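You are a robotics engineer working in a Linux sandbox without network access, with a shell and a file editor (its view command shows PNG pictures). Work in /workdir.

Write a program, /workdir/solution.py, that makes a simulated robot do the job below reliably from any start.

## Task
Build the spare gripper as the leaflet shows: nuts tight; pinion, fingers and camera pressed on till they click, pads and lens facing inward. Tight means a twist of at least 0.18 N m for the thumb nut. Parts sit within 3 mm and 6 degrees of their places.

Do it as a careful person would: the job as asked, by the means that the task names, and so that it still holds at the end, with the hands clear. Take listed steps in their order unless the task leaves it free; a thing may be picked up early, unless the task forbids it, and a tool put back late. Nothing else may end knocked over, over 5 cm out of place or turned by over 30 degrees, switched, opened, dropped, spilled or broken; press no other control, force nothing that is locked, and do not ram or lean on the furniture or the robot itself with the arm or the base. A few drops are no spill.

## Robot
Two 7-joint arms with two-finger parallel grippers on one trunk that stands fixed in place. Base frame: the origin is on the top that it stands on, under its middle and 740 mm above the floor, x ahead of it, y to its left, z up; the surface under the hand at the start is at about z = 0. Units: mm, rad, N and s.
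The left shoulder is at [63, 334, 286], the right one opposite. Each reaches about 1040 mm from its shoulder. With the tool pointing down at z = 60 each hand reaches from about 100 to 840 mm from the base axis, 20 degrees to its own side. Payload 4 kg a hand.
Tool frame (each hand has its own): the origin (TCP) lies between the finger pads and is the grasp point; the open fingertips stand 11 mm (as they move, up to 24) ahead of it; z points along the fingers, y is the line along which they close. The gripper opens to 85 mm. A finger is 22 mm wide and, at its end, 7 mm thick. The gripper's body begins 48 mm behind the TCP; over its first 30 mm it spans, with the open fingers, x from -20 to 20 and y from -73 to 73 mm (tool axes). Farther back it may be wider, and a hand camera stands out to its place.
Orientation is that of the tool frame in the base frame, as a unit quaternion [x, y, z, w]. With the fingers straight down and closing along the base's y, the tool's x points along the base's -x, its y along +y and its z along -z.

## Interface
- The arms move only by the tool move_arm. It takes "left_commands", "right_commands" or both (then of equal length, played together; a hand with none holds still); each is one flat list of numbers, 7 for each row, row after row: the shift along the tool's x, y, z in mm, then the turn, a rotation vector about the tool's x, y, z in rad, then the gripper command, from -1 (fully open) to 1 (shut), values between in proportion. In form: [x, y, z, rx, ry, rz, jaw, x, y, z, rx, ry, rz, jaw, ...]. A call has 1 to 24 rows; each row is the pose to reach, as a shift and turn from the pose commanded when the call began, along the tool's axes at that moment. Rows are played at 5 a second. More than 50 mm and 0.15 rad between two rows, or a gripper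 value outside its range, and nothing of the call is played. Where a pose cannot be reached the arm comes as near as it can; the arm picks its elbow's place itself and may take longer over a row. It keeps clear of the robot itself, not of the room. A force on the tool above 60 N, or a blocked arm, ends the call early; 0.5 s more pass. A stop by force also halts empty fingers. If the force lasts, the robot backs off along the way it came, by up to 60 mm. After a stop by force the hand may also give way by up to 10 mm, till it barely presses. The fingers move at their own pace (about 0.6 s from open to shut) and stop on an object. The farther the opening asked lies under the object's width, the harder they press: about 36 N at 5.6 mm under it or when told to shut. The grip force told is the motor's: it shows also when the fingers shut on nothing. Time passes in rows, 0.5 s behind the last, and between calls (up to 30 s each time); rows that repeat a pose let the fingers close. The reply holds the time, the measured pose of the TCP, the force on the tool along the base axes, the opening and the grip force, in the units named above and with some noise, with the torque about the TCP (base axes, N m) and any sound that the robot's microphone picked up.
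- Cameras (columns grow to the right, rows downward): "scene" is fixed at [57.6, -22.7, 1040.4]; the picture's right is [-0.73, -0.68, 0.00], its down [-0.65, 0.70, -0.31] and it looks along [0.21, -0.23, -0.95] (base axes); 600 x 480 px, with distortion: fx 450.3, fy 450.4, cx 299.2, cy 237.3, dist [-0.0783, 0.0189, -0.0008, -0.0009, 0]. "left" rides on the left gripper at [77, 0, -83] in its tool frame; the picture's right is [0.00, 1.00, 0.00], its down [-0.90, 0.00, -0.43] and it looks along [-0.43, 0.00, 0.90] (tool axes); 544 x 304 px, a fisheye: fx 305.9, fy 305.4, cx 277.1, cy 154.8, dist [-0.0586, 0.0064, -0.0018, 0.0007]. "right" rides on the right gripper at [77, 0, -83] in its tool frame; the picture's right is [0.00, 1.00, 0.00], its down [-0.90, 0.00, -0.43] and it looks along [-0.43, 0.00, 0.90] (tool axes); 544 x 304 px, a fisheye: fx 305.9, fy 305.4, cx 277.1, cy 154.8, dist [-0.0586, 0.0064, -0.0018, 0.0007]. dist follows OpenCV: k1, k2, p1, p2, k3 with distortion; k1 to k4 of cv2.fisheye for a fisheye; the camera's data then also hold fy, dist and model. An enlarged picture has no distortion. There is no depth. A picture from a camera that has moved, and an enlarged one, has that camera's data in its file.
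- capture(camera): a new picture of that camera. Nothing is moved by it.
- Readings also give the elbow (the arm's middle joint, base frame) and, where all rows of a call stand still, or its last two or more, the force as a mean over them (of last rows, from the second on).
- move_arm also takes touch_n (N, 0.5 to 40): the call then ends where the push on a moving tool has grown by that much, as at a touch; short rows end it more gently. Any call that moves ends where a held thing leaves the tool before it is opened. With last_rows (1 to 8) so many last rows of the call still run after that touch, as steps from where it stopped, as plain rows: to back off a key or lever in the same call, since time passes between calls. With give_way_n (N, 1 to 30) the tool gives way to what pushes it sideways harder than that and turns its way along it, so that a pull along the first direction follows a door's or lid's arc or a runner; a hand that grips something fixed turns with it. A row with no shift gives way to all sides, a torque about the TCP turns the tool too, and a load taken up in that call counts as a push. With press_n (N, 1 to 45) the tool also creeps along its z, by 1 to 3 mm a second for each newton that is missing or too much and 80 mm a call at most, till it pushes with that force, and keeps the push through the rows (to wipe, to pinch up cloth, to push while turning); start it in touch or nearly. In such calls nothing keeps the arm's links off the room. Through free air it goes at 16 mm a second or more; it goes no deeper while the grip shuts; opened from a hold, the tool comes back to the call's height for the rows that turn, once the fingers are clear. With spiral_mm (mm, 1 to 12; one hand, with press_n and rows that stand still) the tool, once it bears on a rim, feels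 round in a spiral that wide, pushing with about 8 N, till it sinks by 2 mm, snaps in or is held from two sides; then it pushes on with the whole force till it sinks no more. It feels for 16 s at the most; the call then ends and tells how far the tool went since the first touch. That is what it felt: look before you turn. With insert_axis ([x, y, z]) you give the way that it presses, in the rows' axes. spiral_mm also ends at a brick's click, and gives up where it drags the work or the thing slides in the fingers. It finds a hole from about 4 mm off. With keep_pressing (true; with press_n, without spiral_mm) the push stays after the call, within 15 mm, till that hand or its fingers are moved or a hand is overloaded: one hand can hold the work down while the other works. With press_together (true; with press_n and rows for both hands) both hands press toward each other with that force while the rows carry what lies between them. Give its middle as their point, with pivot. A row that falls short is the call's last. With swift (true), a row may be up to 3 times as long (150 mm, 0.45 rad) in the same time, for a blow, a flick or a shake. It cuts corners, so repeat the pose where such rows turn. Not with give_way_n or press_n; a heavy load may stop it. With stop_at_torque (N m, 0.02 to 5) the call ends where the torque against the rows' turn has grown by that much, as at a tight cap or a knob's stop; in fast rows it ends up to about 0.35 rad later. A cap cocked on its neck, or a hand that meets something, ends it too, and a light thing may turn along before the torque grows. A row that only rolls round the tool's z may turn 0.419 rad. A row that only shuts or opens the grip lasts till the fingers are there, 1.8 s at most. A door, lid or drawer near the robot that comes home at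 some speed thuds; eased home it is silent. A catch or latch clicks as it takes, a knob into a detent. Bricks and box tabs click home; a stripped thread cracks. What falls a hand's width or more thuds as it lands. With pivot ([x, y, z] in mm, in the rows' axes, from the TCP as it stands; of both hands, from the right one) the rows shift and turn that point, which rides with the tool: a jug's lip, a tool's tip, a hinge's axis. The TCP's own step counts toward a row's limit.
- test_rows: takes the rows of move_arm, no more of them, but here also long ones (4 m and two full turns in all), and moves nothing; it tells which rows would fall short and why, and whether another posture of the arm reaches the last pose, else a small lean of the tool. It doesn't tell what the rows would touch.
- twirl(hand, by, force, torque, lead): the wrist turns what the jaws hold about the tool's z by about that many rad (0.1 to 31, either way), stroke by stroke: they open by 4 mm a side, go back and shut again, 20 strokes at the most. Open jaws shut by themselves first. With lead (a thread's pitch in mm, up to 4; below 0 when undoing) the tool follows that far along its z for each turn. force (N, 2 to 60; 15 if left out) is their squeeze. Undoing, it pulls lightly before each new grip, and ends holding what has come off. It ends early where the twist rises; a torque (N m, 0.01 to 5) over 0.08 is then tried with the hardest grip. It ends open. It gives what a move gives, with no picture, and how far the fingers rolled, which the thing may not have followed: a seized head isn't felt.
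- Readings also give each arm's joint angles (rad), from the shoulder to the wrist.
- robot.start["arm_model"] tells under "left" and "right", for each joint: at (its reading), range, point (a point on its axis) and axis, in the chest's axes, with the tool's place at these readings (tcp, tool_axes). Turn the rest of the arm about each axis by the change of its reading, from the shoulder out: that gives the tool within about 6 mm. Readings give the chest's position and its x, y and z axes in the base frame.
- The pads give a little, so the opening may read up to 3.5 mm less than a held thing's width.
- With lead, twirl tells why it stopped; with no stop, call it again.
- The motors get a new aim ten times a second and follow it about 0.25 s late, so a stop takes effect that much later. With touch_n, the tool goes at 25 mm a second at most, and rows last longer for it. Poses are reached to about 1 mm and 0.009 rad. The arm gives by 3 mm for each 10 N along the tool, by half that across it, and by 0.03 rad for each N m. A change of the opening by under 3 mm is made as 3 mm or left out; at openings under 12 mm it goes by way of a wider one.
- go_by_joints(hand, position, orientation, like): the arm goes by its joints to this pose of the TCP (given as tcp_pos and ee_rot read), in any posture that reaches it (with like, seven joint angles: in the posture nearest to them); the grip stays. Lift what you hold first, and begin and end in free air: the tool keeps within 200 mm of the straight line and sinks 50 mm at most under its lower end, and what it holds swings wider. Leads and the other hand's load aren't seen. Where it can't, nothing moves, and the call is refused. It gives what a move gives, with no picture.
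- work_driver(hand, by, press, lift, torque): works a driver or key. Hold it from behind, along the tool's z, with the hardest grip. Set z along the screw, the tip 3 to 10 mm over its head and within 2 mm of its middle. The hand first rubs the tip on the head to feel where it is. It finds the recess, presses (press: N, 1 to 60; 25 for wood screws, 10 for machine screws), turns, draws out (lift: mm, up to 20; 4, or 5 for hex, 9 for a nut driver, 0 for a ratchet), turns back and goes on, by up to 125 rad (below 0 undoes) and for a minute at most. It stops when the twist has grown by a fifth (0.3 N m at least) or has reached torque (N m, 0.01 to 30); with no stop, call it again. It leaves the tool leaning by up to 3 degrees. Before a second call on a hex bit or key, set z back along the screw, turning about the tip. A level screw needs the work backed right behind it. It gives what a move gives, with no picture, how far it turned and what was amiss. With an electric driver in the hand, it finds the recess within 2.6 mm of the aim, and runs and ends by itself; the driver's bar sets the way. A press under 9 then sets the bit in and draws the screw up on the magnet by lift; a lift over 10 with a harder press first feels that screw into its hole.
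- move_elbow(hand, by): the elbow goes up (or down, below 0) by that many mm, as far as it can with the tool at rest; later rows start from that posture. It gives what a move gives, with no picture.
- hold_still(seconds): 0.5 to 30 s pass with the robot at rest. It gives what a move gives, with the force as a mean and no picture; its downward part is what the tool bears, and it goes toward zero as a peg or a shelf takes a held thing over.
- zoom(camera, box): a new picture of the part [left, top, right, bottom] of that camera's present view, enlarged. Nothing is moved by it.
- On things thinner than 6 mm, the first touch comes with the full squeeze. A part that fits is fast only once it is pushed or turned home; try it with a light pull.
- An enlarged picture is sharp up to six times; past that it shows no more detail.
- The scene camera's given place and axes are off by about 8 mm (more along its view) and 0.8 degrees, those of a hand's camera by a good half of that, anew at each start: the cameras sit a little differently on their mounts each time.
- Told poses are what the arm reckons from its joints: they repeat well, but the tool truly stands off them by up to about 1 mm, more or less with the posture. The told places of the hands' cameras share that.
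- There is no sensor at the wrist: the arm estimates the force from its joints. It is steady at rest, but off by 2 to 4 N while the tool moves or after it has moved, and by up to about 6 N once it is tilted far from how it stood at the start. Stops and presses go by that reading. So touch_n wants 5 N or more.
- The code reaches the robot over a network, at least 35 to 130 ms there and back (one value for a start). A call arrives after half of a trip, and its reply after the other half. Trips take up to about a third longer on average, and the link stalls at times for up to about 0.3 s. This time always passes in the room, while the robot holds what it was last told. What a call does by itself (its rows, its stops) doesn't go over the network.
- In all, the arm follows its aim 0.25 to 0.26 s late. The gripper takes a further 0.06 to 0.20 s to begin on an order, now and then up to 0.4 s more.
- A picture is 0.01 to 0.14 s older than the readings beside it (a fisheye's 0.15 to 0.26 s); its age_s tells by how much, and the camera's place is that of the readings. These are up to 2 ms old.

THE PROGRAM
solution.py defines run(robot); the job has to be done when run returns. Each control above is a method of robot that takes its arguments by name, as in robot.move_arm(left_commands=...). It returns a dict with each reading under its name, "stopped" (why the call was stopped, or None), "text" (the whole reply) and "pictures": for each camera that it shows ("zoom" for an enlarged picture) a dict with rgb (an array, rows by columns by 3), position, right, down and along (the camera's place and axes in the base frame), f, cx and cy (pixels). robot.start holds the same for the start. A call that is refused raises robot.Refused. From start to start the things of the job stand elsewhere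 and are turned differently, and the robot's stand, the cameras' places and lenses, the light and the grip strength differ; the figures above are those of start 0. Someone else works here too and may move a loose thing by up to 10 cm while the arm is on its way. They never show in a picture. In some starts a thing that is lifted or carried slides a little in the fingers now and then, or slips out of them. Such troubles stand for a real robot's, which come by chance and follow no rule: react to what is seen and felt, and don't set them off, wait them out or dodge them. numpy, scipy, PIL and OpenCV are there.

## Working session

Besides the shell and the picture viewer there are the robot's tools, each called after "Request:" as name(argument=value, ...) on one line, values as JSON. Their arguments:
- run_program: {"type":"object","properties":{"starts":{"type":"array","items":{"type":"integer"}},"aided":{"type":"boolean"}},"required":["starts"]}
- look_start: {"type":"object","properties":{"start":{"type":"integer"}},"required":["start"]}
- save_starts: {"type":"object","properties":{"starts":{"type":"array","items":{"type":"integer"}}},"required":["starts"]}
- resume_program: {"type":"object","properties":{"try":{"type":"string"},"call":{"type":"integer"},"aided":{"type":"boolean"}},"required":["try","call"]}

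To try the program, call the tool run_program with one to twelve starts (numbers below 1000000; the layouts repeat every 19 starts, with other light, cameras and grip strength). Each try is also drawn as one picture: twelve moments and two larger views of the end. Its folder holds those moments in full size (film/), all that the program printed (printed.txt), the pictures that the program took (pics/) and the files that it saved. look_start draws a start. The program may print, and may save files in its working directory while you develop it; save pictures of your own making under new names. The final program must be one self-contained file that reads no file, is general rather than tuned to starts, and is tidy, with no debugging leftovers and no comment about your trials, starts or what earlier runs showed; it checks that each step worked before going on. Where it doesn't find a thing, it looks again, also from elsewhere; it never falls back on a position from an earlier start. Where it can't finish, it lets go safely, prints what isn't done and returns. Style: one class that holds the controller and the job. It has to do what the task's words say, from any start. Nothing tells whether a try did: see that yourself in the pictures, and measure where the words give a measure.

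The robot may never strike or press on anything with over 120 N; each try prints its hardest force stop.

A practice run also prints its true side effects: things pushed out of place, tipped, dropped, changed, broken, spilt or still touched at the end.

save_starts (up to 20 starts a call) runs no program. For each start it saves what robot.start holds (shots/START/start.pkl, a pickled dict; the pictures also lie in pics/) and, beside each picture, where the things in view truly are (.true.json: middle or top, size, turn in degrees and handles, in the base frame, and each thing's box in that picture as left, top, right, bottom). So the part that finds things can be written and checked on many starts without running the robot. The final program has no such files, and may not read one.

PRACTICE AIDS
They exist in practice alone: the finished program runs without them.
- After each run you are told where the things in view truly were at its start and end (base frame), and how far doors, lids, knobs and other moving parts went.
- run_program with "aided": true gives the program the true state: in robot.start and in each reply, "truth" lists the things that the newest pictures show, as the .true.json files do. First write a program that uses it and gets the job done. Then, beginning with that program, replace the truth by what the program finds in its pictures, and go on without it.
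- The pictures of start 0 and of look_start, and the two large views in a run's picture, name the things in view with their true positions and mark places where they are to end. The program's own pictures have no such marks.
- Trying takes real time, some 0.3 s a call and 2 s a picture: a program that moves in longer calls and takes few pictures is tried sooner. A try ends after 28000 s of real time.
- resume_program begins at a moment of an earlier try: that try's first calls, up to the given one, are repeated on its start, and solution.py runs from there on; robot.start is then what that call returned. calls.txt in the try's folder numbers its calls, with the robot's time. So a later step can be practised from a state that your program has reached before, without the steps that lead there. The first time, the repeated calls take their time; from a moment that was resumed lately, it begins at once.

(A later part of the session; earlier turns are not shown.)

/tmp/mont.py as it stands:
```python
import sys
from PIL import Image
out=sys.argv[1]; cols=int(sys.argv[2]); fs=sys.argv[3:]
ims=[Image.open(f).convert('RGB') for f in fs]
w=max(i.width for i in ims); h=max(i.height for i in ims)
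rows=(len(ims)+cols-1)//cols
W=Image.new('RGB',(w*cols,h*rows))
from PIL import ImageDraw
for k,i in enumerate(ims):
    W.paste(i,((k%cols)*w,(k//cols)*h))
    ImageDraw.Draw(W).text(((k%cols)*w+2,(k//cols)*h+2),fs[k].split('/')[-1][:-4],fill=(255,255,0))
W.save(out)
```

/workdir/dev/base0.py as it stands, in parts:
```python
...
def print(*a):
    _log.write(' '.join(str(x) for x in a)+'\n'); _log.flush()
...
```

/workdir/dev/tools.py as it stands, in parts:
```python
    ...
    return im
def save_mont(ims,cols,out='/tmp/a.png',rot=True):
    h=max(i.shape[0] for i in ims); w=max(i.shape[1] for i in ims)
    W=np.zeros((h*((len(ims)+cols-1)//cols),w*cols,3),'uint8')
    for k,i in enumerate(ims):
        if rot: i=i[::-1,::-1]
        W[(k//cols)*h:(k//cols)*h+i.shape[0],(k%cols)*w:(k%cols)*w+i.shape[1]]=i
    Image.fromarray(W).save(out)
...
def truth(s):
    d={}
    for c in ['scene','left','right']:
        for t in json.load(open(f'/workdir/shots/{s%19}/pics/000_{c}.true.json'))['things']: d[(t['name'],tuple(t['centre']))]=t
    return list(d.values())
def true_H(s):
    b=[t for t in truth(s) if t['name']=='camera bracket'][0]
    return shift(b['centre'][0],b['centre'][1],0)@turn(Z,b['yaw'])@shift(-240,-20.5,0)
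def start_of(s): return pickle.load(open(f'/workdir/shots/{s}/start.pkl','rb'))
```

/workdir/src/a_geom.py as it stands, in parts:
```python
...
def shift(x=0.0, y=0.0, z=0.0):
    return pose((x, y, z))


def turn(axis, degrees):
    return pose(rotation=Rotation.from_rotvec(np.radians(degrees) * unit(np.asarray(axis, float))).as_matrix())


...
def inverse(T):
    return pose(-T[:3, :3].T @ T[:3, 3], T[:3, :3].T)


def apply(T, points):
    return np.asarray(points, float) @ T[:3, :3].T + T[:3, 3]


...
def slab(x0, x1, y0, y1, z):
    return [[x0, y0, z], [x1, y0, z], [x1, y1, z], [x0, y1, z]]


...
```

```bash
cd /workdir && cat dev/base0.py && cat dev/m_housing.py dev/m_parts.py dev/m_pads2.py dev/mont.py; cat solution.py | tail -60
```

```text
import numpy as np, time, json
from scipy.spatial.transform import Rotation as Rot
_log=open('log.txt','w')
def print(*a):
    _log.write(' '.join(str(x) for x in a)+'\n'); _log.flush()
np.set_printoptions(precision=2, suppress=True, linewidth=200)
CAM_P=np.array([77.,0,-83]); 
_a=np.arctan2(0.43,0.903)
CAM_R=np.array([[0,1,0],[-np.cos(_a),0,-np.sin(_a)],[-np.sin(_a),0,np.cos(_a)]]).T
def Rz(d): return Rot.from_euler('z',d,degrees=True).as_matrix()
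def Ry(d): return Rot.from_euler('y',d,degrees=True).as_matrix()
def Rx(d): return Rot.from_euler('x',d,degrees=True).as_matrix()
DOWN=np.diag([-1.,1,-1])
class D:
    def __init__(s,robot):
        s.r=robot; s.last=dict(robot.start); s.jaw={'left':-1,'right':-1}
    def upd(s,r):
        s.last.update(r); return r
    def pose(s,h):
        return np.array(s.last[h+'_tcp_pos']), Rot.from_quat(s.last[h+'_ee_rot']).as_matrix()
    def rows(s,h,p,R,step=45,ang=0.14):
        p0,R0=s.pose(h)
        d=R0.T@(np.array(p)-p0); w=Rot.from_matrix(R0.T@R).as_rotvec()
        n=int(max(1,np.ceil(np.linalg.norm(d)/step),np.ceil(np.linalg.norm(w)/ang)))
        return [list(d*k/n)+list(w*k/n)+[s.jaw[h]] for k in range(1,n+1)]
    def move(s,h,p,R=None,step=45,**kw):
        if R is None: R=s.pose(h)[1]
        while True:
            rows=s.rows(h,p,R,step)
            t=time.time()
            r=s.upd(s.r.move_arm(**{h+'_commands':[float(x) for row in rows[:24] for x in row]},**kw))
            print('move',h,np.array(p),'->',r[h+'_tcp_pos'],r['stopped'],'F',r[h+'_force'],'w',r[h+'_width'],round(time.time()-t,2),list(r.get('pictures',{})))
            if len(rows)<=24 or r['stopped']: return r
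    def grip(s,h,w):
        s.jaw[h]=float(np.clip(1-2*w/85,-1,1))
        r=s.upd(s.r.move_arm(**{h+'_commands':[0,0,0,0,0,0,s.jaw[h]]}))
        print('grip',w,r[h+'_width'],r[h+'_gripper_force']); return r
    def goto(s,h,p,R,**kw):
        t=time.time()
        try:
            r=s.upd(s.r.go_by_joints(hand=h,position=[float(x) for x in p],orientation=[float(x) for x in Rot.from_matrix(R).as_quat()],**kw))
            print('goto',h,np.array(p),'->',r[h+'_tcp_pos'],r['stopped'],r[h+'_joint angles'],round(time.time()-t,2))
            return r
        except s.r.Refused as e: print('refused',e)
    def viewpose(s,target,dist,az,el,off=0):
        """camera looks at target from azimuth az (heading of the view), elevation el (90=straight down)"""
        a=Rz(az)@np.array([np.cos(np.radians(el)),0,-np.sin(np.radians(el))])
        right=Rz(az)@np.array([0,1.,0]); down=np.cross(a,right)
        Rc=np.stack([right,down,a],1)
        R=Rc@Rx(off)@CAM_R.T
        return np.array(target)-a*dist-R@CAM_P, R
    def zoom(s,h,box):
        return s.r.zoom(camera=h,box=[int(b) for b in box])
    def zoomc(s,h,u,v,w):
        return s.zoom(h,[u-w/2,v-w*0.28,u+w/2,v+w*0.28])
def proj(pic,P):
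    Rc=np.stack([pic['right'],pic['down'],pic['along']],1)
    q=Rc.T@(np.array(P)-pic['position'])
    th=np.arctan2(np.hypot(q[0],q[1]),q[2]); k=pic['dist']
    r=th*(1+k[0]*th**2+k[1]*th**4+k[2]*th**6+k[3]*th**8)/max(1e-9,np.hypot(q[0],q[1]))
    return pic['cx']+pic['f']*r*q[0], pic['cy']+pic['fy']*r*q[1]
def skew(a): return np.array([[0,-a[2],a[1]],[a[2],0,-a[0]],[-a[1],a[0],0]])
class Arm:
    def __init__(s,m,chest):
        s.q0=np.array(m['at']); s.lim=np.array(m['range']); s.pt=np.array(m['point'])+chest
        s.ax=np.array(m['axis']); s.ax/=np.linalg.norm(s.ax,axis=1)[:,None]
        s.tcp=np.array(m['tcp'])+chest; s.R=Rot.from_matrix(np.array(m['tool_axes']).T).as_matrix()
        s.K=np.array([skew(a) for a in s.ax]); s.K2=s.K@s.K
    def fk(s,q):
        n=len(q); R=np.tile(np.eye(3),(n,1,1)); t=np.zeros((n,3)); P=[];A=[]
        for i in range(7):
            P.append(R@s.pt[i]+t); A.append(R@s.ax[i])
            d=(q[:,i]-s.q0[i])[:,None,None]
            Ri=np.eye(3)+np.sin(d)*s.K[i]+(1-np.cos(d))*s.K2[i]
            t=t+np.einsum('nij,nj->ni',R,s.pt[i]-Ri@s.pt[i]); R=R@Ri
        return R@s.tcp+t,R@s.R,np.stack(P,1),np.stack(A,1)
    def ik(s,p,R,q,it=40):
        q=q.copy()
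        for _ in range(it):
            pp,RR,P,A=s.fk(q)
            e=np.concatenate([(p-pp)/300,Rot.from_matrix(R@RR.transpose(0,2,1)).as_rotvec()],1)
            J=np.concatenate([np.cross(A,pp[:,None]-P)/300,A],2).transpose(0,2,1)
            dq=np.einsum('nji,nj->ni',J,np.linalg.solve(J@J.transpose(0,2,1)+1e-3*np.eye(6),e[...,None])[...,0])
            J=J*~(((q+dq)<s.lim[:,0]+0.12)|((q+dq)>s.lim[:,1]-0.12))[:,None,:] if _>8 else J
            dq=np.einsum('nji,nj->ni',J,np.linalg.solve(J@J.transpose(0,2,1)+1e-3*np.eye(6),e[...,None])[...,0])
            dq/=np.maximum(1,np.abs(dq).max(1)/0.5)[:,None]
            q=np.clip(q+dq,s.lim[:,0]+0.08,s.lim[:,1]-0.08)
        return q,np.linalg.norm(e,axis=1)<0.004
def best_q(d,h,p,R):
    a=Arm(d.r.start['arm_model'][h],np.array(d.r.start['chest position']))
    cur=np.array(d.last[h+'_joint angles']); rng=np.random.default_rng(0)
    seeds=cur+rng.normal(size=(120,7))*np.array([1,.4,1,.4,.6,.4,2])
    q,ok=a.ik(np.array(p),R,np.clip(seeds,a.lim[:,0],a.lim[:,1]))
    _,_,P,_=a.fk(q)
    ok&=(P[:,3,2]>380)&(q[:,5]*cur[5]>0)
    if not ok.any(): return None
    c=np.linalg.norm((q-cur)*[1,1,1,1,1,1,.3],axis=1)-P[:,3,2]/200+np.where(ok,0,1e9)
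    return q[c.argmin()]
def jgo(d,h,p,R):
    q=best_q(d,h,p,R)
    if q is None: print('no ik',h,p); return None
    return d.goto(h,p,R,like=[float(x) for x in q])
def view(d,h,T,dist,az,el,w,up=260):
    p,R=d.viewpose(T,dist,az,el)
    if best_q(d,h,p,R) is None: print('skip',T,az,el); return
    p0,R0=d.pose(h)
    if p0[2]<up-5: d.move(h,[p0[0],p0[1],up],R0)
    if jgo(d,h,[p[0],p[1],max(up,p[2])],R) is None: return
    d.move(h,p,R)
    robot=d.r; robot.hold_still(seconds=0.5)
    d.zoom(h,[277-w/2,155-w/2,277+w/2,155+w/2]) 
from tools import *
def build(d):
    s=[(box(-d.px,d.px,d.py0,d.py1,6,d.pz),0),(box(-d.ix,d.ix,-d.by,d.by,d.pz,d.fz),1)]
    for T in (np.eye(4),turn(Z,180)):
        for c in (box(d.ix,d.bx,-d.by,d.by,d.pz,d.cz),box(d.ex,d.bx,-d.by,d.by,d.cz,d.tz),
                  box(d.wx,d.ex+1.1,d.wy,d.by,d.cz,d.wz,top=1),box(d.wx,d.ex+1.1,-d.by,-d.wy,d.cz,d.wz,top=1),
                  box(d.wx,d.ex+1.1,-d.g1,-d.g0,d.cz,d.gz,top=1),box(-d.ix,d.ix,d.r0,d.r1,d.fz,d.rz,top=1)):
            s.append((apply(T,c),1))
        s.append((apply(T,lathe([(3,d.tz),(3,d.sz-1),(2,d.sz)],x=d.sx)),2))
    s+=[(box(-d.kx,-d.hx,d.k0,d.k1,d.pz,d.kz),1),(box(d.hx,d.kx,d.k0,d.k1,d.pz,d.kz),1),(box(-d.hx,d.hx,d.k0,d.h0,d.pz,d.kz),1),(box(-d.hx,d.hx,d.h1,d.k1,d.pz,d.kz),1)]
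    return s
dims=dict(px=95,py0=-49,py1=76,pz=16,ix=22.5,by=28,fz=22,bx=86,cz=59,ex=48.5,tz=69,wx=22.5,wy=24,wz=69,g0=8,g1=13,gz=66,r0=15.5,r1=20,rz=28,sz=87,sx=73,kx=17.5,hx=12.5,k0=50,k1=68,h0=54.5,h1=63.5,kz=42)
if __name__=='__main__':
    groups=[]
    for st in (4,8,14,16):
        fs=sorted(glob.glob(f'/workdir/runs/006_start{st}/pics/*zoom.png'))[:18]
        groups.append(Record(T=shift(235.6,-70,0)@turn(Z,-90),views=[load_view(f) for f in fs],mount=np.zeros(6),slack=[5,5,5,.001,.001,1],ms=1))
    fit_dims(build,dims,[],groups,[6,4,3,2],jit=0.2)
    dims=fit_dims(build,dims,[k for k in dims if k not in('px',)],groups,[2,1.5,1,.7,.5],dsig=3)
    import pickle; pickle.dump((dims,[(g.T,g.mount) for g in groups]),open('/tmp/h.pkl','wb'))
    g=groups[3]; form=shape(build(Record(**dims)))
    save_mont([overlay(g.views[i],[(form,g.T)]) for i in (0,4,5,6,7,11,14,16,17)],3)
from tools import *
def V(run,ks): return [load_view(f'/workdir/runs/{run}/pics/{k:03d}_zoom.png') for k in ks]
def G(T,views,m=np.zeros(6),ms=1,slack=[5,5,3,.01,.01,3]): return Record(T=T,views=views,mount=np.array(m,float),mount0=np.array(m,float),slack=slack,ms=ms)
ims=[]
def go(name,build,dims,fixed,groups,show,pre=[5,3,2,1]):
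    print(name); fit_dims(build,dims,[],groups,pre,jit=.5,verbose=False)
    dims=fit_dims(build,dims,[k for k in dims if k not in fixed],groups,[1.5,1,.7,.5,.3,.2],jit=.6)
    f=shape(build(Record(**dims)))
    for gi,vi in show: ims.append(overlay(groups[gi].views[vi],[(f,groups[gi].T)]))
    return groups
m16=np.r_[-2.4,-2.8,-3.5,np.radians([-.3,.07,.1])]
def motor(d):
    s=[(box(-22,22,-15,15,0,d.h,foot=d.f),0),(disc(d.br,d.h,d.bh),1),(lathe([(d.r,d.bh),(d.r,d.sh-1),(d.r-1,d.sh)]),1)]
    for g in (1,-1): s.append((box(-d.lx,d.lx,*sorted((g*15,g*15.05)),d.l0,d.l1),2))
    return s
g=go('motor',motor,dict(h=35,f=1.5,br=7,bh=37,r=3,sh=46,lx=17,l0=12,l1=24),[],[G(shift(459,106,0)@turn(Z,30),V('005_start1',[8,16,23,30,37]))],[(0,2)])
mL=g[0].mount
def pinion(d):
    s=[(disc(d.r0,0,d.h,sides=20),0),(disc(d.b,d.h,d.h+.03),1)]
    for k in range(20): s.append((apply(turn(Z,18*k),[[x,y,z] for z in (0,d.h) for x,y in ((d.r0-.3,-d.w0),(d.r0-.3,d.w0),(d.r1,d.w1),(d.r1,-d.w1))]),0))
    return s
go('pinion',pinion,dict(r0=11.3,r1=13,h=9,b=3.1,w0=1.3,w1=.45),[],[G(shift(363,92,6)@turn(Z,161),V('005_start1',[44,52]),mL,.1,[5,5,.3,.01,.01,9])],[(0,1)],[3,2,1,.5])
def rack(d):
    return [(box(d.x0,d.x0+84,d.y0,d.y1,0,d.h),0),(box(d.x0,d.x1,d.y1,d.y2,0,d.h),0),(box(-d.px,d.px,-d.py,d.py,d.h,d.ph,top=d.c),0)]
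g=go('rack',rack,dict(x0=-8,x1=8,y0=-23.5,y1=-13,y2=6,h=8,px=6,py=6,ph=32,c=1.5),[],[G(shift(406,-91,20)@turn(Z,-168)@turn(Y,-5)@shift(-34,8.5,-16),V('005_start1',[69,76,83,90]),slack=[5,5,3,3,3,3])],[(0,0),(0,2)])
mR=g[0].mount
def finger(d):
    return [(box(-d.b,d.b,-d.by,d.by,0,d.h),0),(np.array(slab(d.x0,d.x1,-d.y,d.y,d.h)+slab(d.x2,d.x1,-d.y,d.y,d.L)),0),(box(d.x1,d.x3,-d.py,d.py,d.p0,d.p1),1)]
go('finger',finger,dict(b=11,by=11,h=21,x0=-11,x1=9,y=9,x2=2,L=68,x3=12,py=8.5,p0=35,p1=67),[],[G(shift(211,-257,16)@turn(Z,70)@turn(X,92)@shift(-.5,0,-34),V('007_start16',[62,70,77]),m16,.1,[5,5,3,3,3,3])],[(0,0),(0,1),(0,2)])
def camera(d):
    return [(box(-d.x,d.x,-d.y,d.y,0,d.h),0),(apply(shift(0,0,d.lz)@turn(X,90),disc(d.r,d.y,d.ly,sides=24)),1)]
go('camera',camera,dict(x=19,y=12,h=30,lz=18,r=8.5,ly=17),[],[G(shift(173,-434,0)@turn(Z,-165)@shift(0,2.5,0),V('007_start16',[85,100]),m16,.1,[5,5,.5,.01,.01,3]),G(shift(261,-240,6)@turn(Z,-129)@shift(0,2.5,0),V('005_start1',[124,132]),mR,.2,[5,5,.5,.01,.01,3])],[(0,1)])
def cover(d):
    s=[(box(-86,86,-d.y,d.y,0,d.h),0)]
    for T in (np.eye(4),turn(Z,180)): s+=[(apply(T,disc(d.r,d.h,d.h+.03,x=d.hx)),1),(apply(T,box(d.s0,d.s1,-d.sy,d.sy,d.h,d.h+.03)),1)]
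    return s
go('cover',cover,dict(y=28,h=5,r=4,hx=74.5,s0=20.5,s1=47.5,sy=7.5),[],[G(shift(337,-260,18)@turn(Z,-90),V('005_start1',[139,146]),mR,.2)],[(0,0)])
def bracket(d):
    return [(box(-d.x,d.x,-d.y,d.y,d.z0,d.h),0),(box(-d.tx,d.tx,-d.y,d.y,d.h,75,top=d.c),0),(box(-d.ox,d.ox,-d.oy,d.oy,-3,d.z0),1)]
go('bracket',bracket,dict(x=12,y=4,h=65,tx=6,c=1.5,ox=18,oy=13,z0=15),[],[G(shift(257,-310,9)@turn(Z,-90),V('005_start1',[146,152,159]),mR,.2,[5,5,1,1,1,3])],[(0,1),(0,2)])
save_mont([cv2.resize(i,None,fx=.85,fy=.85,interpolation=cv2.INTER_AREA) for i in ims],4)
from tools import *
import pickle, copy, m_housing as M
hd,gs=pickle.load(open('/tmp/h2.pkl','rb'))
def pad(c=2.7):
    rim=[(-11,-37.5),(11,-37.5),(11,-3),(10.1,-.9),(8,0),(-8,0),(-10.1,-.9),(-11,-3)]
    return shape([(np.array([[x,y,z] for y in ys for x,z in rim]),p) for ys,p in (((0,1.55),0),((1.55,6.6),1))])
PAD=pad()
def padpose(w,side,z0): return turn(Z,0 if side>0 else 180)@shift(0,w/2,np.sqrt(57.15**2-(w/2-5.5)**2)-z0)
def build(d):
    s=M.build(d); s[0]=(box(-d.px,d.px,d.py0,d.py1,d.p0,d.pz,top=d.bev),0); return s
W={4:(85.1,70.4,55.2,40.3,25.3,10.4),8:(85.2,70.5,55.2,40.5,25.2,10.5),14:(85.2,70,55.3,40.5,25.2,10.4),16:(85.3,70,55.1,40.1,25.2,9.9)}
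for z0 in (32.8,):
  groups=[]
  for st,(T,m) in zip((4,8,14,16),gs):
    S=pickle.load(open(f'/workdir/shots/{st}/start.pkl','rb'))
    C=inverse(pose(S['right_tcp_pos'],Rotation.from_quat(S['right_ee_rot']).as_matrix()))@make_view(S['pictures']['right']).told
    fs=sorted(glob.glob(f'/workdir/runs/006_start{st}/pics/*zoom.png'))
    for use in ([(0,1),(0,2),(4,0)],[(0,1),(0,2),(2,0)],[(w,k) for w in range(6) for k in range(3)]):
        vs=[]
        for wi,k in use:
            for side in (1,-1):
                v=load_view(fs[18+3*wi+k]); v.P=padpose(W[st][wi],side,z0); vs.append(v)
        n,share,F=fit_edges(PAD,vs,lambda s,v:(v.P,C@twist(s)),m,1/np.array([5,5,5,.012,.012,.012])**2,[2,1,.6,.4,.3])
        print(st,len(use),n[:3],np.degrees(n[3:]),'share %.2f'%share,'diff',(n-m)[:3],np.degrees(n-m)[3:])
    groups.append(Record(T=T,views=[load_view(f) for f in fs[:18]],mount=n,mount0=n,slack=[5,5,5,.001,.001,1],ms=.001))
  fit_dims(build,hd,[k for k in hd if k not in('pz','bx')],groups,[2,1,.7,.5,.4],jit=1.)
  for g in groups[:2]: print(np.array([v.jit for v in g.views]).T)
import sys, numpy as np
from PIL import Image, ImageDraw
a=sys.argv[1:]; rot=0; gam=1; sc=1
while a[0].startswith('-'):
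    if a[0]=='-r': rot=180; a=a[1:]
    elif a[0]=='-g': gam=float(a[1]); a=a[2:]
    elif a[0]=='-s': sc=float(a[1]); a=a[2:]
out=a[0]; cols=int(a[1]); fs=a[2:]
ims=[Image.open(f).convert('RGB').rotate(rot) for f in fs]
if gam!=1: ims=[Image.fromarray((255*(np.asarray(i)/255.)**gam).astype('uint8')) for i in ims]
if sc!=1: ims=[i.resize((int(i.width*sc),int(i.height*sc)),Image.LANCZOS) for i in ims]
w=max(i.width for i in ims); h=max(i.height for i in ims)
rows=(len(ims)+cols-1)//cols
W=Image.new('RGB',(w*cols,h*rows))
for k,i in enumerate(ims):
    W.paste(i,((k%cols)*w,(k//cols)*h))
    ImageDraw.Draw(W).text(((k%cols)*w+2,(k//cols)*h+2),fs[k].split('/')[-1][:-4],fill=(255,255,0))
W.save(out)
            dq=np.einsum('nji,nj->ni',J,np.linalg.solve(J@J.transpose(0,2,1)+1e-3*np.eye(6),e[...,None])[...,0])
            dq/=np.maximum(1,np.abs(dq).max(1)/0.5)[:,None]
            q=np.clip(q+dq,s.lim[:,0]+0.08,s.lim[:,1]-0.08)
        return q,np.linalg.norm(e,axis=1)<0.004
def best_q(d,h,p,R):
    a=Arm(d.r.start['arm_model'][h],np.array(d.r.start['chest position']))
    cur=np.array(d.last[h+'_joint angles']); rng=np.random.default_rng(0)
    seeds=cur+rng.normal(size=(120,7))*np.array([1,.4,1,.4,.6,.4,2])
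    q,ok=a.ik(np.array(p),R,np.clip(seeds,a.lim[:,0],a.lim[:,1]))
    _,_,P,_=a.fk(q)
    ok&=(P[:,3,2]>380)&(q[:,5]*cur[5]>0)
    if not ok.any(): return None
    c=np.linalg.norm((q-cur)*[1,1,1,1,1,1,.3],axis=1)-P[:,3,2]/200+np.where(ok,0,1e9)
    return q[c.argmin()]
def jgo(d,h,p,R):
    q=best_q(d,h,p,R)
    if q is None: print('no ik',h,p); return None
    return d.goto(h,p,R,like=[float(x) for x in q])
def view(d,h,T,dist,az,el,w,up=260):
    p,R=d.viewpose(T,dist,az,el)
    if best_q(d,h,p,R) is None: print('skip',T,az,el); return
    p0,R0=d.pose(h)
    if p0[2]<up-5: d.move(h,[p0[0],p0[1],up],R0)
    if jgo(d,h,[p[0],p[1],max(up,p[2])],R) is None: return
    d.move(h,p,R)
    robot=d.r; robot.hold_still(seconds=0.5)
    d.zoom(h,[277-w/2,155-w/2,277+w/2,155+w/2]) 
def cit(d,h):
    pic=d.r.capture(camera=h)['pictures'][h]; p,R=d.pose(h)
    print('   C',R.T@(pic['position']-p))
def run(robot):
    d=D(robot); t0=time.time()
    d.move('left',[300,380,350],DOWN)
    R=Rz(180)@DOWN
    for P in ([250,-70,150],[450,-300,120]):
        jgo(d,'right',[P[0],P[1],300],R); d.move('right',P,R)
        for i in range(3):
            print('hold',d.upd(robot.hold_still(seconds=0.5))['right_tcp_pos'],d.last['right_force'],d.last['right_ee_rot'])
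        cit(d,'right')
        for st in ([.3,0,0],[.3,0,0],[.3,0,0],[.3,0,0],[-.5,0,0],[-.5,0,0],[0,1,0],[0,-1,0],[0,0,0],[0,0,0],[0,0,5],[0,0,5],[0,0,-10],[0,0,0]):
            r=d.upd(robot.move_arm(right_commands=st+[0,0,0,-1])); print(st,r['right_tcp_pos'],r['right_force'],r['right_ee_rot'],r['time'])
        for i in range(3):
            p,R0=d.pose('right'); r=d.upd(robot.move_arm(right_commands=(list(R0.T@(P-p))+[0,0,0,-1])*3)); print('fix',r['right_tcp_pos'],r['time'])
        d.move('right',[P[0],P[1],300],R)
    for T,w,vs in (([211,-257,16],150,((-20,90),(70,35),(160,35),(250,35),(340,35))),([173,-434,15],110,((-75,90),(-75,35),(105,30),(195,30))),([122,13,8],91,((180,20),))):
        for az,el in vs:
            view(d,'right',T,180,az,el,w,up=260); cit(d,'right')
    p0,R0=d.pose('right'); d.move('right',[p0[0],p0[1],300],R0)
    for z,el in ((80,20),(80,70)):
      for az in (180,130):
        p,R=d.viewpose([0,0,z],330,az,el); p[2]=max(p[2],200); 
        if jgo(d,'right',p+[0,0,100],R): d.move('right',p,R); d.zoom('right',[125,3,429,304]); robot.capture(camera='right'); d.move('right',p+[0,0,100],R)
    jgo(d,'right',[380,-300,330],Rz(90)@DOWN)
    for yaw in (90,0):
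      jgo(d,'left',[400,150,330],Rz(yaw+180)@DOWN)
      p,R=d.viewpose([400,150,430],420,90,3)
      jgo(d,'right',p,R)
      for w in (85,25):
        d.grip('left',w); robot.hold_still(seconds=0.5); d.zoom('right',[125,3,429,304]); print('left',d.last['left_tcp_pos'],d.last['left_ee_rot'])
    print('T',time.time()-t0)
```

View /workdir/start0/pics/000_scene.png

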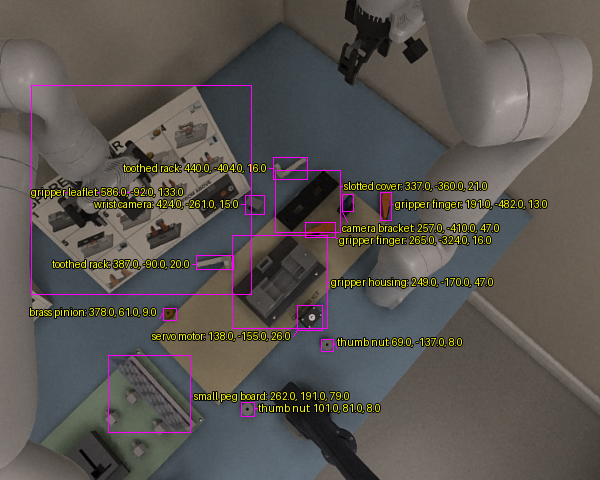

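```bash
cd /workdir/dev && python -c "
from tools import *
for t in truth(0): print(t)
S=start_of(0)
print(S.keys())
print(S['text'][:1500])
" | cut -c1-330 | head -70
```

```text
{'name': 'servo motor', 'centre': [138.0, -155.0, 26.0], 'size': [44.0, 30.0, 46.0], 'yaw': -90.0, 'tilt': 16, 'foot_top_z': [0.0, 53.0], 'box': [471, -49, 515, -7]}
{'name': 'toothed rack', 'centre': [440.0, -404.0, 16.0], 'size': [84.0, 30.0, 32.0], 'yaw': -98.0, 'tilt': 0, 'foot_top_z': [0.0, 32.0], 'box': [327, 113, 379, 144]}
{'name': 'toothed rack', 'centre': [387.0, -90.0, 20.0], 'size': [84.0, 30.0, 32.0], 'yaw': 56.0, 'tilt': 5, 'foot_top_z': [0.0, 40.0], 'box': [488, 86, 512, 125]}
{'name': 'slotted cover', 'centre': [337.0, -360.0, 21.0], 'size': [172.0, 56.0, 5.0], 'yaw': -90.0, 'tilt': 0, 'foot_top_z': [18.0, 23.0], 'box': [328, 43, 441, 90]}
{'name': 'camera bracket', 'centre': [257.0, -410.0, 47.0], 'size': [24.0, 8.0, 75.0], 'yaw': -90.0, 'tilt': 0, 'foot_top_z': [9.0, 84.0], 'box': [348, 4, 377, 16]}
{'name': 'thumb nut', 'centre': [101.0, 81.0, 8.0], 'size': [26.0, 26.0, 16.0], 'yaw': -44.0, 'tilt': 0, 'foot_top_z': [0.0, 16.0], 'box': [550, -20, 568, 3]}
{'name': 'gripper finger', 'centre': [191.0, -482.0, 13.0], 'size': [23.0, 22.0, 68.0], 'yaw': -150.0, 'tilt': 86, 'foot_top_z': [0.0, 27.0], 'box': [280, -53, 329, -17]}
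{'name': 'thumb nut', 'centre': [69.0, -137.0, 8.0], 'size': [26.0, 26.0, 16.0], 'yaw': -160.0, 'tilt': 0, 'foot_top_z': [0.0, 16.0], 'box': [482, -70, 506, -45]}
{'name': 'gripper finger', 'centre': [265.0, -324.0, 16.0], 'size': [23.0, 22.0, 68.0], 'yaw': 143.0, 'tilt': 92, 'foot_top_z': [4.0, 29.0], 'box': [385, 0, 430, 37]}
{'name': 'brass pinion', 'centre': [378.0, 61.0, 9.0], 'size': [26.0, 26.0, 9.0], 'yaw': 134.0, 'tilt': 20, 'foot_top_z': [-2.0, 19.0], 'box': [539, 102, 551, 116]}
{'name': 'wrist camera', 'centre': [424.0, -261.0, 15.0], 'size': [38.0, 29.0, 30.0], 'yaw': -161.0, 'tilt': 0, 'foot_top_z': [0.0, 30.0], 'box': [421, 107, 445, 138]}
{'name': 'gripper leaflet', 'centre': [586.0, -92.0, 133.0], 'size': [420.0, 193.0, 265.0], 'yaw': -97.0, 'tilt': 0, 'foot_top_z': [0.0, 265.0], 'box': [367, 142, 589, 351]}
{'name': 'small peg board', 'centre': [262.0, 191.0, 79.0], 'size': [196.0, 140.0, 7.0], 'yaw': 180.0, 'tilt': 90, 'foot_top_z': [9.0, 149.0], 'box': [554, 13, 600, 123]}
{'name': 'gripper housing', 'centre': [249.0, -170.0, 47.0], 'size': [190.0, 125.0, 81.0], 'yaw': -90.0, 'tilt': 0, 'foot_top_z': [6.0, 87.0], 'box': [423, -24, 549, 81]}
dict_keys(['stopped', 'text', 'time', 'left_tcp_pos', 'left_ee_rot', 'left_force', 'left_wrist_torque', 'left_width', 'left_gripper_force', 'left_joint angles', 'left_elbow', 'right_tcp_pos', 'right_ee_rot', 'right_force', 'right_wrist_torque', 'right_width', 'right_gripper_force', 'right_joint angles', 'right_elbow', 'chest pos
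time: 0.0
left_tcp_pos: [458.1, -38.4, 370.9]
left_ee_rot: [0.0, 1.0, 0.0, 0.0]
left_force: [0.0, 0.0, 0.0]
left_wrist_torque: [0.0, 0.0, 0.0]
left_width: 85.1
left_gripper_force: 0.0
left_joint angles: [0.642, 0.595, -0.239, 0.846, 0.134, 1.712, 2.32]
left_elbow: [251.0, 194.1, 635.3]
right_tcp_pos: [347.3, -517.8, 368.2]
right_ee_rot: [0.0, 1.0, 0.0, 0.0]
right_force: [0.0, 0.0, 0.0]
right_wrist_torque: [0.0, 0.0, 0.0]
right_width: 85.1
right_gripper_force: 0.1
right_joint angles: [-0.244, 0.066, 0.368, 1.597, -0.024, 1.484, -2.527]
right_elbow: [87.9, -343.0, 705.9]
chest position: [0.1, -0.0, 285.8]
chest axes: [[1.0, 0.0, 0.0], [0.0, 1.0, 0.0], [0.0, 0.0, 1.0]]
```

```bash
cd /workdir/dev && cat > t5.py <<'E'
from tools import *
from collections import defaultdict
mine=['servo motor','toothed rack','slotted cover','camera bracket','thumb nut','gripper finger','brass pinion','wrist camera','gripper housing']
o=defaultdict(list)
W=np.full((1000,1700,3),255,'uint8')
def px(p): return (int(p[0]+1100),int(620-p[1]))
for s in range(19):
    H=true_H(s); B=inverse(H)
    for t in truth(s):
        p=apply(B,t['centre']); T=B@shift(*t['centre'])@turn(Z,t['yaw'])
        if t['name'] not in mine: o[t['name']].append(np.r_[p[:2],t['foot_top_z'][1],t['size']])
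        sx,sy,sz=t['size']
        if t['tilt']>60: sy=sz
        c=apply(T,slab(-sx/2,sx/2,-sy/2,sy/2,0))
        col=(200,0,0) if t['name'] in mine else (0,0,200)
        cv2.polylines(W,[np.array([px(q) for q in c])],True,col)
    for b in ((60,330),(60,-330),(0,0)):
        cv2.circle(W,px(apply(B,[*b,0])),46,(0,160,0) if b[1] else (0,0,0))
for k,v in o.items():
    v=np.array(v); print(k,len(v),v.min(0)[:3],v.max(0)[:3],v[0,3:])
for x in range(-1000,600,100): cv2.putText(W,str(x),px((x,-370)),0,.4,(0,0,0))
for y in range(-300,600,100): cv2.putText(W,str(y),px((540,y)),0,.4,(0,0,0))
Image.fromarray(W).resize((1275,750),Image.LANCZOS).save('/tmp/a.png')
E
python t5.py
```

```text
gripper leaflet 16 [-110.72  325.5   265.  ] [138.18 432.5  265.  ] [420. 193. 265.]
small peg board 7 [-361.    25.5  149. ] [-361.    25.5  149. ] [196. 140.   7.]
stand leaflet 4 [-620.   454.5  265. ] [-620.   454.5  265. ] [420. 193. 265.]
hexagon plug 10 [-468.    64.5   29. ] [-408.    64.5   29. ] [27. 23. 34.]
```

View /tmp/a.png

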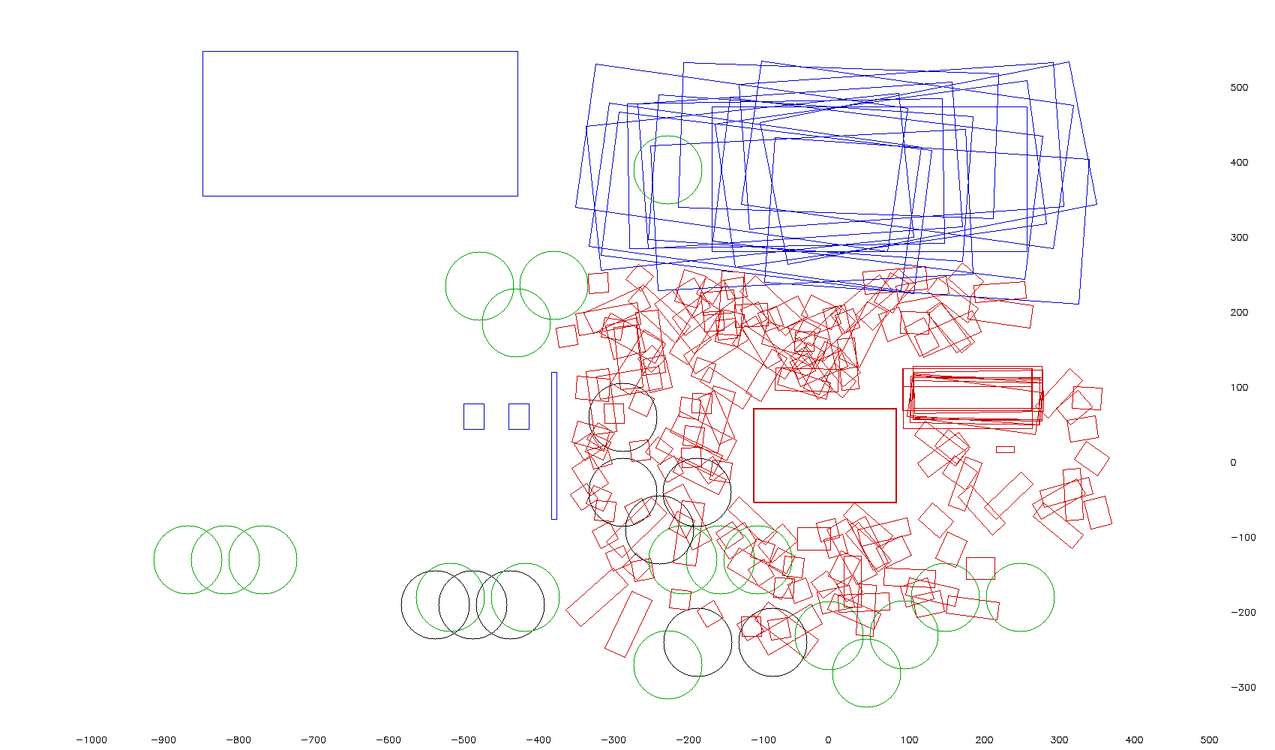

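```bash
cd /workdir && head -60 runs/007_start16/log.txt | cut -c1-190; python -c "
import pickle
S=pickle.load(open('shots/0/start.pkl','rb')); print(S['arm_model']['left']); print([k for k in S])"; grep -h "^goto\|^move" runs/006_start4/log.txt | head -8 | cut -c1-200; head -c 1200 runs/007_start16/calls.txt
```

```text
move left [300 380 350] -> [299.6, 380.4, 349.7] None F [2.9, 0.7, 1.0] w 85.3 1.18 []
goto right [250 -70 300] -> [250.1, -70.1, 300.2] None [0.611, 0.07, -0.346, 1.815, 0.023, 1.264, -0.963] 1.89
move right [250 -70 150] -> [250.2, -69.0, 149.6] None F [0.2, 0.2, 0.2] w 85.3 0.86 []
hold [250.4, -69.2, 150.1] [0.3, 0.1, 0.0] [1.0, 0.003, 0.001, -0.002]
hold [250.4, -69.2, 150.0] [0.2, 0.1, -0.1] [1.0, 0.003, 0.001, -0.002]
hold [250.4, -69.2, 150.1] [0.1, 0.2, 0.1] [1.0, 0.003, 0.001, -0.002]
   C [ 76.56   0.13 -82.15]
[0.3, 0, 0] [250.4, -69.2, 150.1] [0.2, 0.0, -0.1] [1.0, 0.003, 0.001, -0.002] 13.8
[0.3, 0, 0] [251.4, -69.2, 150.1] [-0.4, 0.0, 0.2] [1.0, 0.003, 0.001, -0.002] 14.6
[0.3, 0, 0] [251.4, -69.2, 150.1] [-0.4, 0.1, 0.2] [1.0, 0.003, 0.001, -0.002] 15.3
[0.3, 0, 0] [251.4, -69.2, 150.1] [-0.4, 0.0, 0.1] [1.0, 0.003, 0.001, -0.002] 16.1
[-0.5, 0, 0] [251.4, -69.2, 150.1] [-0.4, 0.1, 0.2] [1.0, 0.003, 0.001, -0.002] 16.9
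[-0.5, 0, 0] [251.4, -69.2, 150.1] [-0.5, 0.0, 0.2] [1.0, 0.003, 0.001, -0.002] 17.7
[0, 1, 0] [250.9, -71.0, 150.1] [-0.3, 0.5, 0.5] [1.0, 0.003, 0.001, -0.002] 18.5
[0, -1, 0] [251.2, -69.8, 150.0] [-0.2, 0.2, 0.1] [1.0, 0.003, 0.001, -0.002] 19.3
[0, 0, 0] [251.2, -69.9, 150.0] [-0.2, 0.1, 0.1] [1.0, 0.003, 0.001, -0.002] 20.1
[0, 0, 0] [251.2, -69.8, 150.0] [-0.2, 0.2, 0.1] [1.0, 0.003, 0.001, -0.002] 20.9
[0, 0, 5] [250.2, -69.4, 144.8] [-0.1, 0.1, 1.2] [1.0, 0.003, 0.001, -0.002] 21.7
[0, 0, 5] [250.4, -69.6, 139.9] [0.2, -0.2, 0.3] [1.0, 0.003, 0.001, -0.002] 22.5
[0, 0, -10] [250.0, -70.0, 150.1] [0.6, 0.1, -1.0] [1.0, 0.003, 0.001, -0.002] 23.3
[0, 0, 0] [250.1, -70.0, 149.9] [0.6, 0.1, -1.0] [1.0, 0.003, 0.001, -0.002] 24.1
fix [250.1, -70.0, 149.9] 25.3
fix [250.1, -70.0, 149.9] 26.5
fix [250.1, -70.0, 149.9] 27.6
move right [250 -70 300] -> [250.1, -69.6, 300.6] None F [0.2, 0.1, -0.8] w 85.3 0.62 []
goto right [ 450 -300  300] -> [450.3, -300.4, 300.1] None [0.127, 0.213, 0.068, 1.641, -0.016, 1.29, -0.058] 1.3
move right [ 450 -300  120] -> [449.7, -299.5, 120.1] None F [-0.7, -0.6, 0.0] w 85.3 0.92 []
hold [450.0, -299.8, 119.9] [-0.7, -0.8, 0.2] [1.0, -0.001, 0.0, 0.0]
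hold [450.0, -299.8, 119.9] [-0.8, -0.8, 0.2] [1.0, -0.001, 0.0, 0.0]
hold [450.0, -299.8, 119.9] [-0.7, -0.8, 0.2] [1.0, -0.001, 0.0, 0.0]
   C [ 76.7   -0.05 -82.3 ]
[0.3, 0, 0] [450.0, -299.8, 119.9] [-0.7, -0.9, 0.3] [1.0, -0.001, 0.0, 0.0] 38.3
[0.3, 0, 0] [450.0, -299.8, 119.9] [-0.8, -0.9, 0.3] [1.0, -0.001, 0.0, 0.0] 39.1
[0.3, 0, 0] [450.9, -299.7, 119.9] [0.5, -0.4, 0.7] [1.0, -0.001, 0.0, 0.0] 39.9
[0.3, 0, 0] [450.8, -299.6, 119.8] [0.6, -0.4, 0.7] [1.0, -0.001, 0.0, 0.0] 40.7
[-0.5, 0, 0] [450.9, -299.7, 119.9] [0.5, -0.4, 0.6] [1.0, -0.001, 0.0, 0.0] 41.5
[-0.5, 0, 0] [449.8, -299.4, 120.0] [0.4, -0.7, 0.0] [1.0, -0.001, 0.0, 0.0] 42.3
[0, 1, 0] [449.6, -300.5, 120.0] [0.3, -0.3, -0.7] [1.0, -0.001, 0.0, 0.0] 43.1
[0, -1, 0] [449.9, -299.6, 120.0] [0.4, -0.1, 0.1] [1.0, -0.001, 0.0, 0.0] 43.9
[0, 0, 0] [449.9, -299.7, 119.9] [0.4, -0.2, 0.1] [1.0, -0.001, 0.0, 0.0] 44.7
[0, 0, 0] [449.9, -299.7, 120.0] [0.3, -0.1, 0.1] [1.0, -0.001, 0.0, 0.0] 45.5
[0, 0, 5] [449.6, -299.6, 115.0] [0.7, -0.1, -0.6] [1.0, -0.001, 0.0, 0.0] 46.3
[0, 0, 5] [450.1, -299.6, 109.9] [-0.7, -0.7, 1.2] [1.0, -0.001, -0.001, 0.0] 47.1
[0, 0, -10] [449.6, -299.6, 119.7] [-0.1, -0.7, -0.7] [1.0, -0.001, 0.0, 0.0] 47.9
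[0, 0, 0] [449.8, -299.6, 120.2] [0.0, -0.6, -0.9] [1.0, -0.001, 0.0, 0.0] 48.6
fix [449.7, -299.6, 120.1] 49.8
fix [450.7, -300.7, 119.8] 51.0
fix [449.7, -299.7, 119.9] 52.2
move right [ 450 -300  300] -> [449.4, -300.0, 300.0] None F [1.0, -0.5, -1.0] w 85.3 0.61 []
goto right [ 242.8  -268.57  260.  ] -> [242.7, -268.7, 260.3] None [0.051, 0.096, 0.0, 2.026, -0.166, 1.433, 2.803] 3.15
move right [ 242.8  -268.57   87.96] -> [242.2, -267.6, 87.6] None F [-0.7, 1.2, 1.5] w 85.3 0.83 []
   C [ 77.22  -0.66 -82.5 ]
skip [211, -257, 16] 70 35
   C [ 77.22  -0.66 -82.5 ]
move right [ 242.2 -267.6  260. ] -> [241.9, -267.9, 260.6] None F [-0.7, -0.4, -0.5] w 85.3 0.58 []
goto right [ 248.15 -270.52  260.  ] -> [248.3, -270.9, 260.2] None [-0.031, 0.168, -0.059, 1.983, -0.171, 1.48, -0.318] 3.35
move right [ 248.15 -270.52   84.99] -> [247.7, -269.2, 84.5] None F [-1.4, -0.5, 1.7] w 85.3 0.84 []
   C [ 76.94   0.06 -82.93]
move right [ 247.7 -269.2  260. ] -> [247.3, -270.0, 260.5] None F [0.5, 0.7, -0.1] w 85.3 0.57 []
goto right [ 224.52 -219.85  260.  ] -> [224.4, -219.5, 260.0] None [0.447, 0.197, -0.489, 1.97, 0.229, 1.499, 0.201] 0.94
{'at': [0.64176, 0.59498, -0.23876, 0.84614, 0.13387, 1.71234, 2.31989], 'range': [[-3.05433, 3.05433], [-2.19911, 2.19911], [-3.05433, 3.05433], [0.03491, 2.53073], [-3.05433, 3.05433], [-2.04204, 2.04204], [-3.05433, 3.05433]], 'point': [[60.0, 330.0, -128.3], [63.2, 334.3, 0.0], [161.5, 268.8, 174.3], [251.2, 194.0, 349.3], [387.0, 38.7, 379.6], [458.3, -38.2, 394.6], [458.2, -38.4, 227.1]], 'axis': [[0.0, 0.0, -1.0], [0.5986, 0.801, 0.0], [0.449, -0.3355, 0.8282], [0.7386, 0.661, -0.1326], [0.6742, -0.7249, 0.1413], [0.7323, 0.681, -0.0004], [-0.0001, -0.0005, -1.0]], 'slides': [False, False, False, False, False, False, False], 'tcp':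 [458.2, -38.5, 85.1], 'tool_axes': [[-1.0, 0.0, 0.0001], [0.0, 1.0, -0.0005], [-0.0001, -0.0005, -1.0]]}
['stopped', 'text', 'time', 'left_tcp_pos', 'left_ee_rot', 'left_force', 'left_wrist_torque', 'left_width', 'left_gripper_force', 'left_joint angles', 'left_elbow', 'right_tcp_pos', 'right_ee_rot', 'right_force', 'right_wrist_torque', 'right_width', 'right_gripper_force', 'right_joint angles', 'right_elbow', 'chest position', 'chest axes', 'pictures', 'arm_model']
1 2.9 s move_arm
2 8.2 s go_by_joints
3 9.6 s move_arm
4 10.7 s hold_still
5 11.8 s hold_still
6 12.9 s hold_still
7 12.9 s capture
8 13.8 s move_arm
9 14.6 s move_arm
10 15.3 s move_arm
11 16.1 s move_arm
12 16.9 s move_arm
13 17.7 s move_arm
14 18.5 s move_arm
15 19.3 s move_arm
16 20.1 s move_arm
17 20.9 s move_arm
18 21.7 s move_arm
19 22.5 s move_arm
20 23.3 s move_arm
21 24.1 s move_arm
22 25.3 s move_arm
23 26.5 s move_arm
24 27.6 s move_arm
25 29.1 s move_arm
26 32.6 s go_by_joints
27 34.1 s move_arm
28 35.2 s hold_still
29 36.3 s hold_still
30 37.4 s hold_still
31 37.5 s capture
32 38.3 s move_arm
33 39.1 s move_arm
34 39.9 s move_arm
35 40.7 s move_arm
36 41.5 s move_arm
37 42.3 s move_arm
38 43.1 s move_arm
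39 43.9 s move_arm
40 44.7 s move_arm
41 45.5 s move_arm
42 46.3 s move_arm
43 47.1 s move_arm
44 47.9 s move_arm
45 48.6 s move_arm
46 49.8 s move_arm
47 51.0 s move_arm
48 52.2 s move_arm
49 53.8 s move_arm
50 62.8 s go_by_joints
51 64.2 s move_arm
52 65.3 s hold_still
53 65.4 s zoom
54 65.5 s capture
55 65.6 s capture
56 67.1 s move_arm
57 76.8 s go_by_joints
58 78.2 s move_arm
59 79.3 s hold_still
60 79.4 s zoom
61 79.5 s capture
62 80.9 s move_arm
63 83.2 s go_bygrep: runs/006_start4/log.txt: No such file or directory
```

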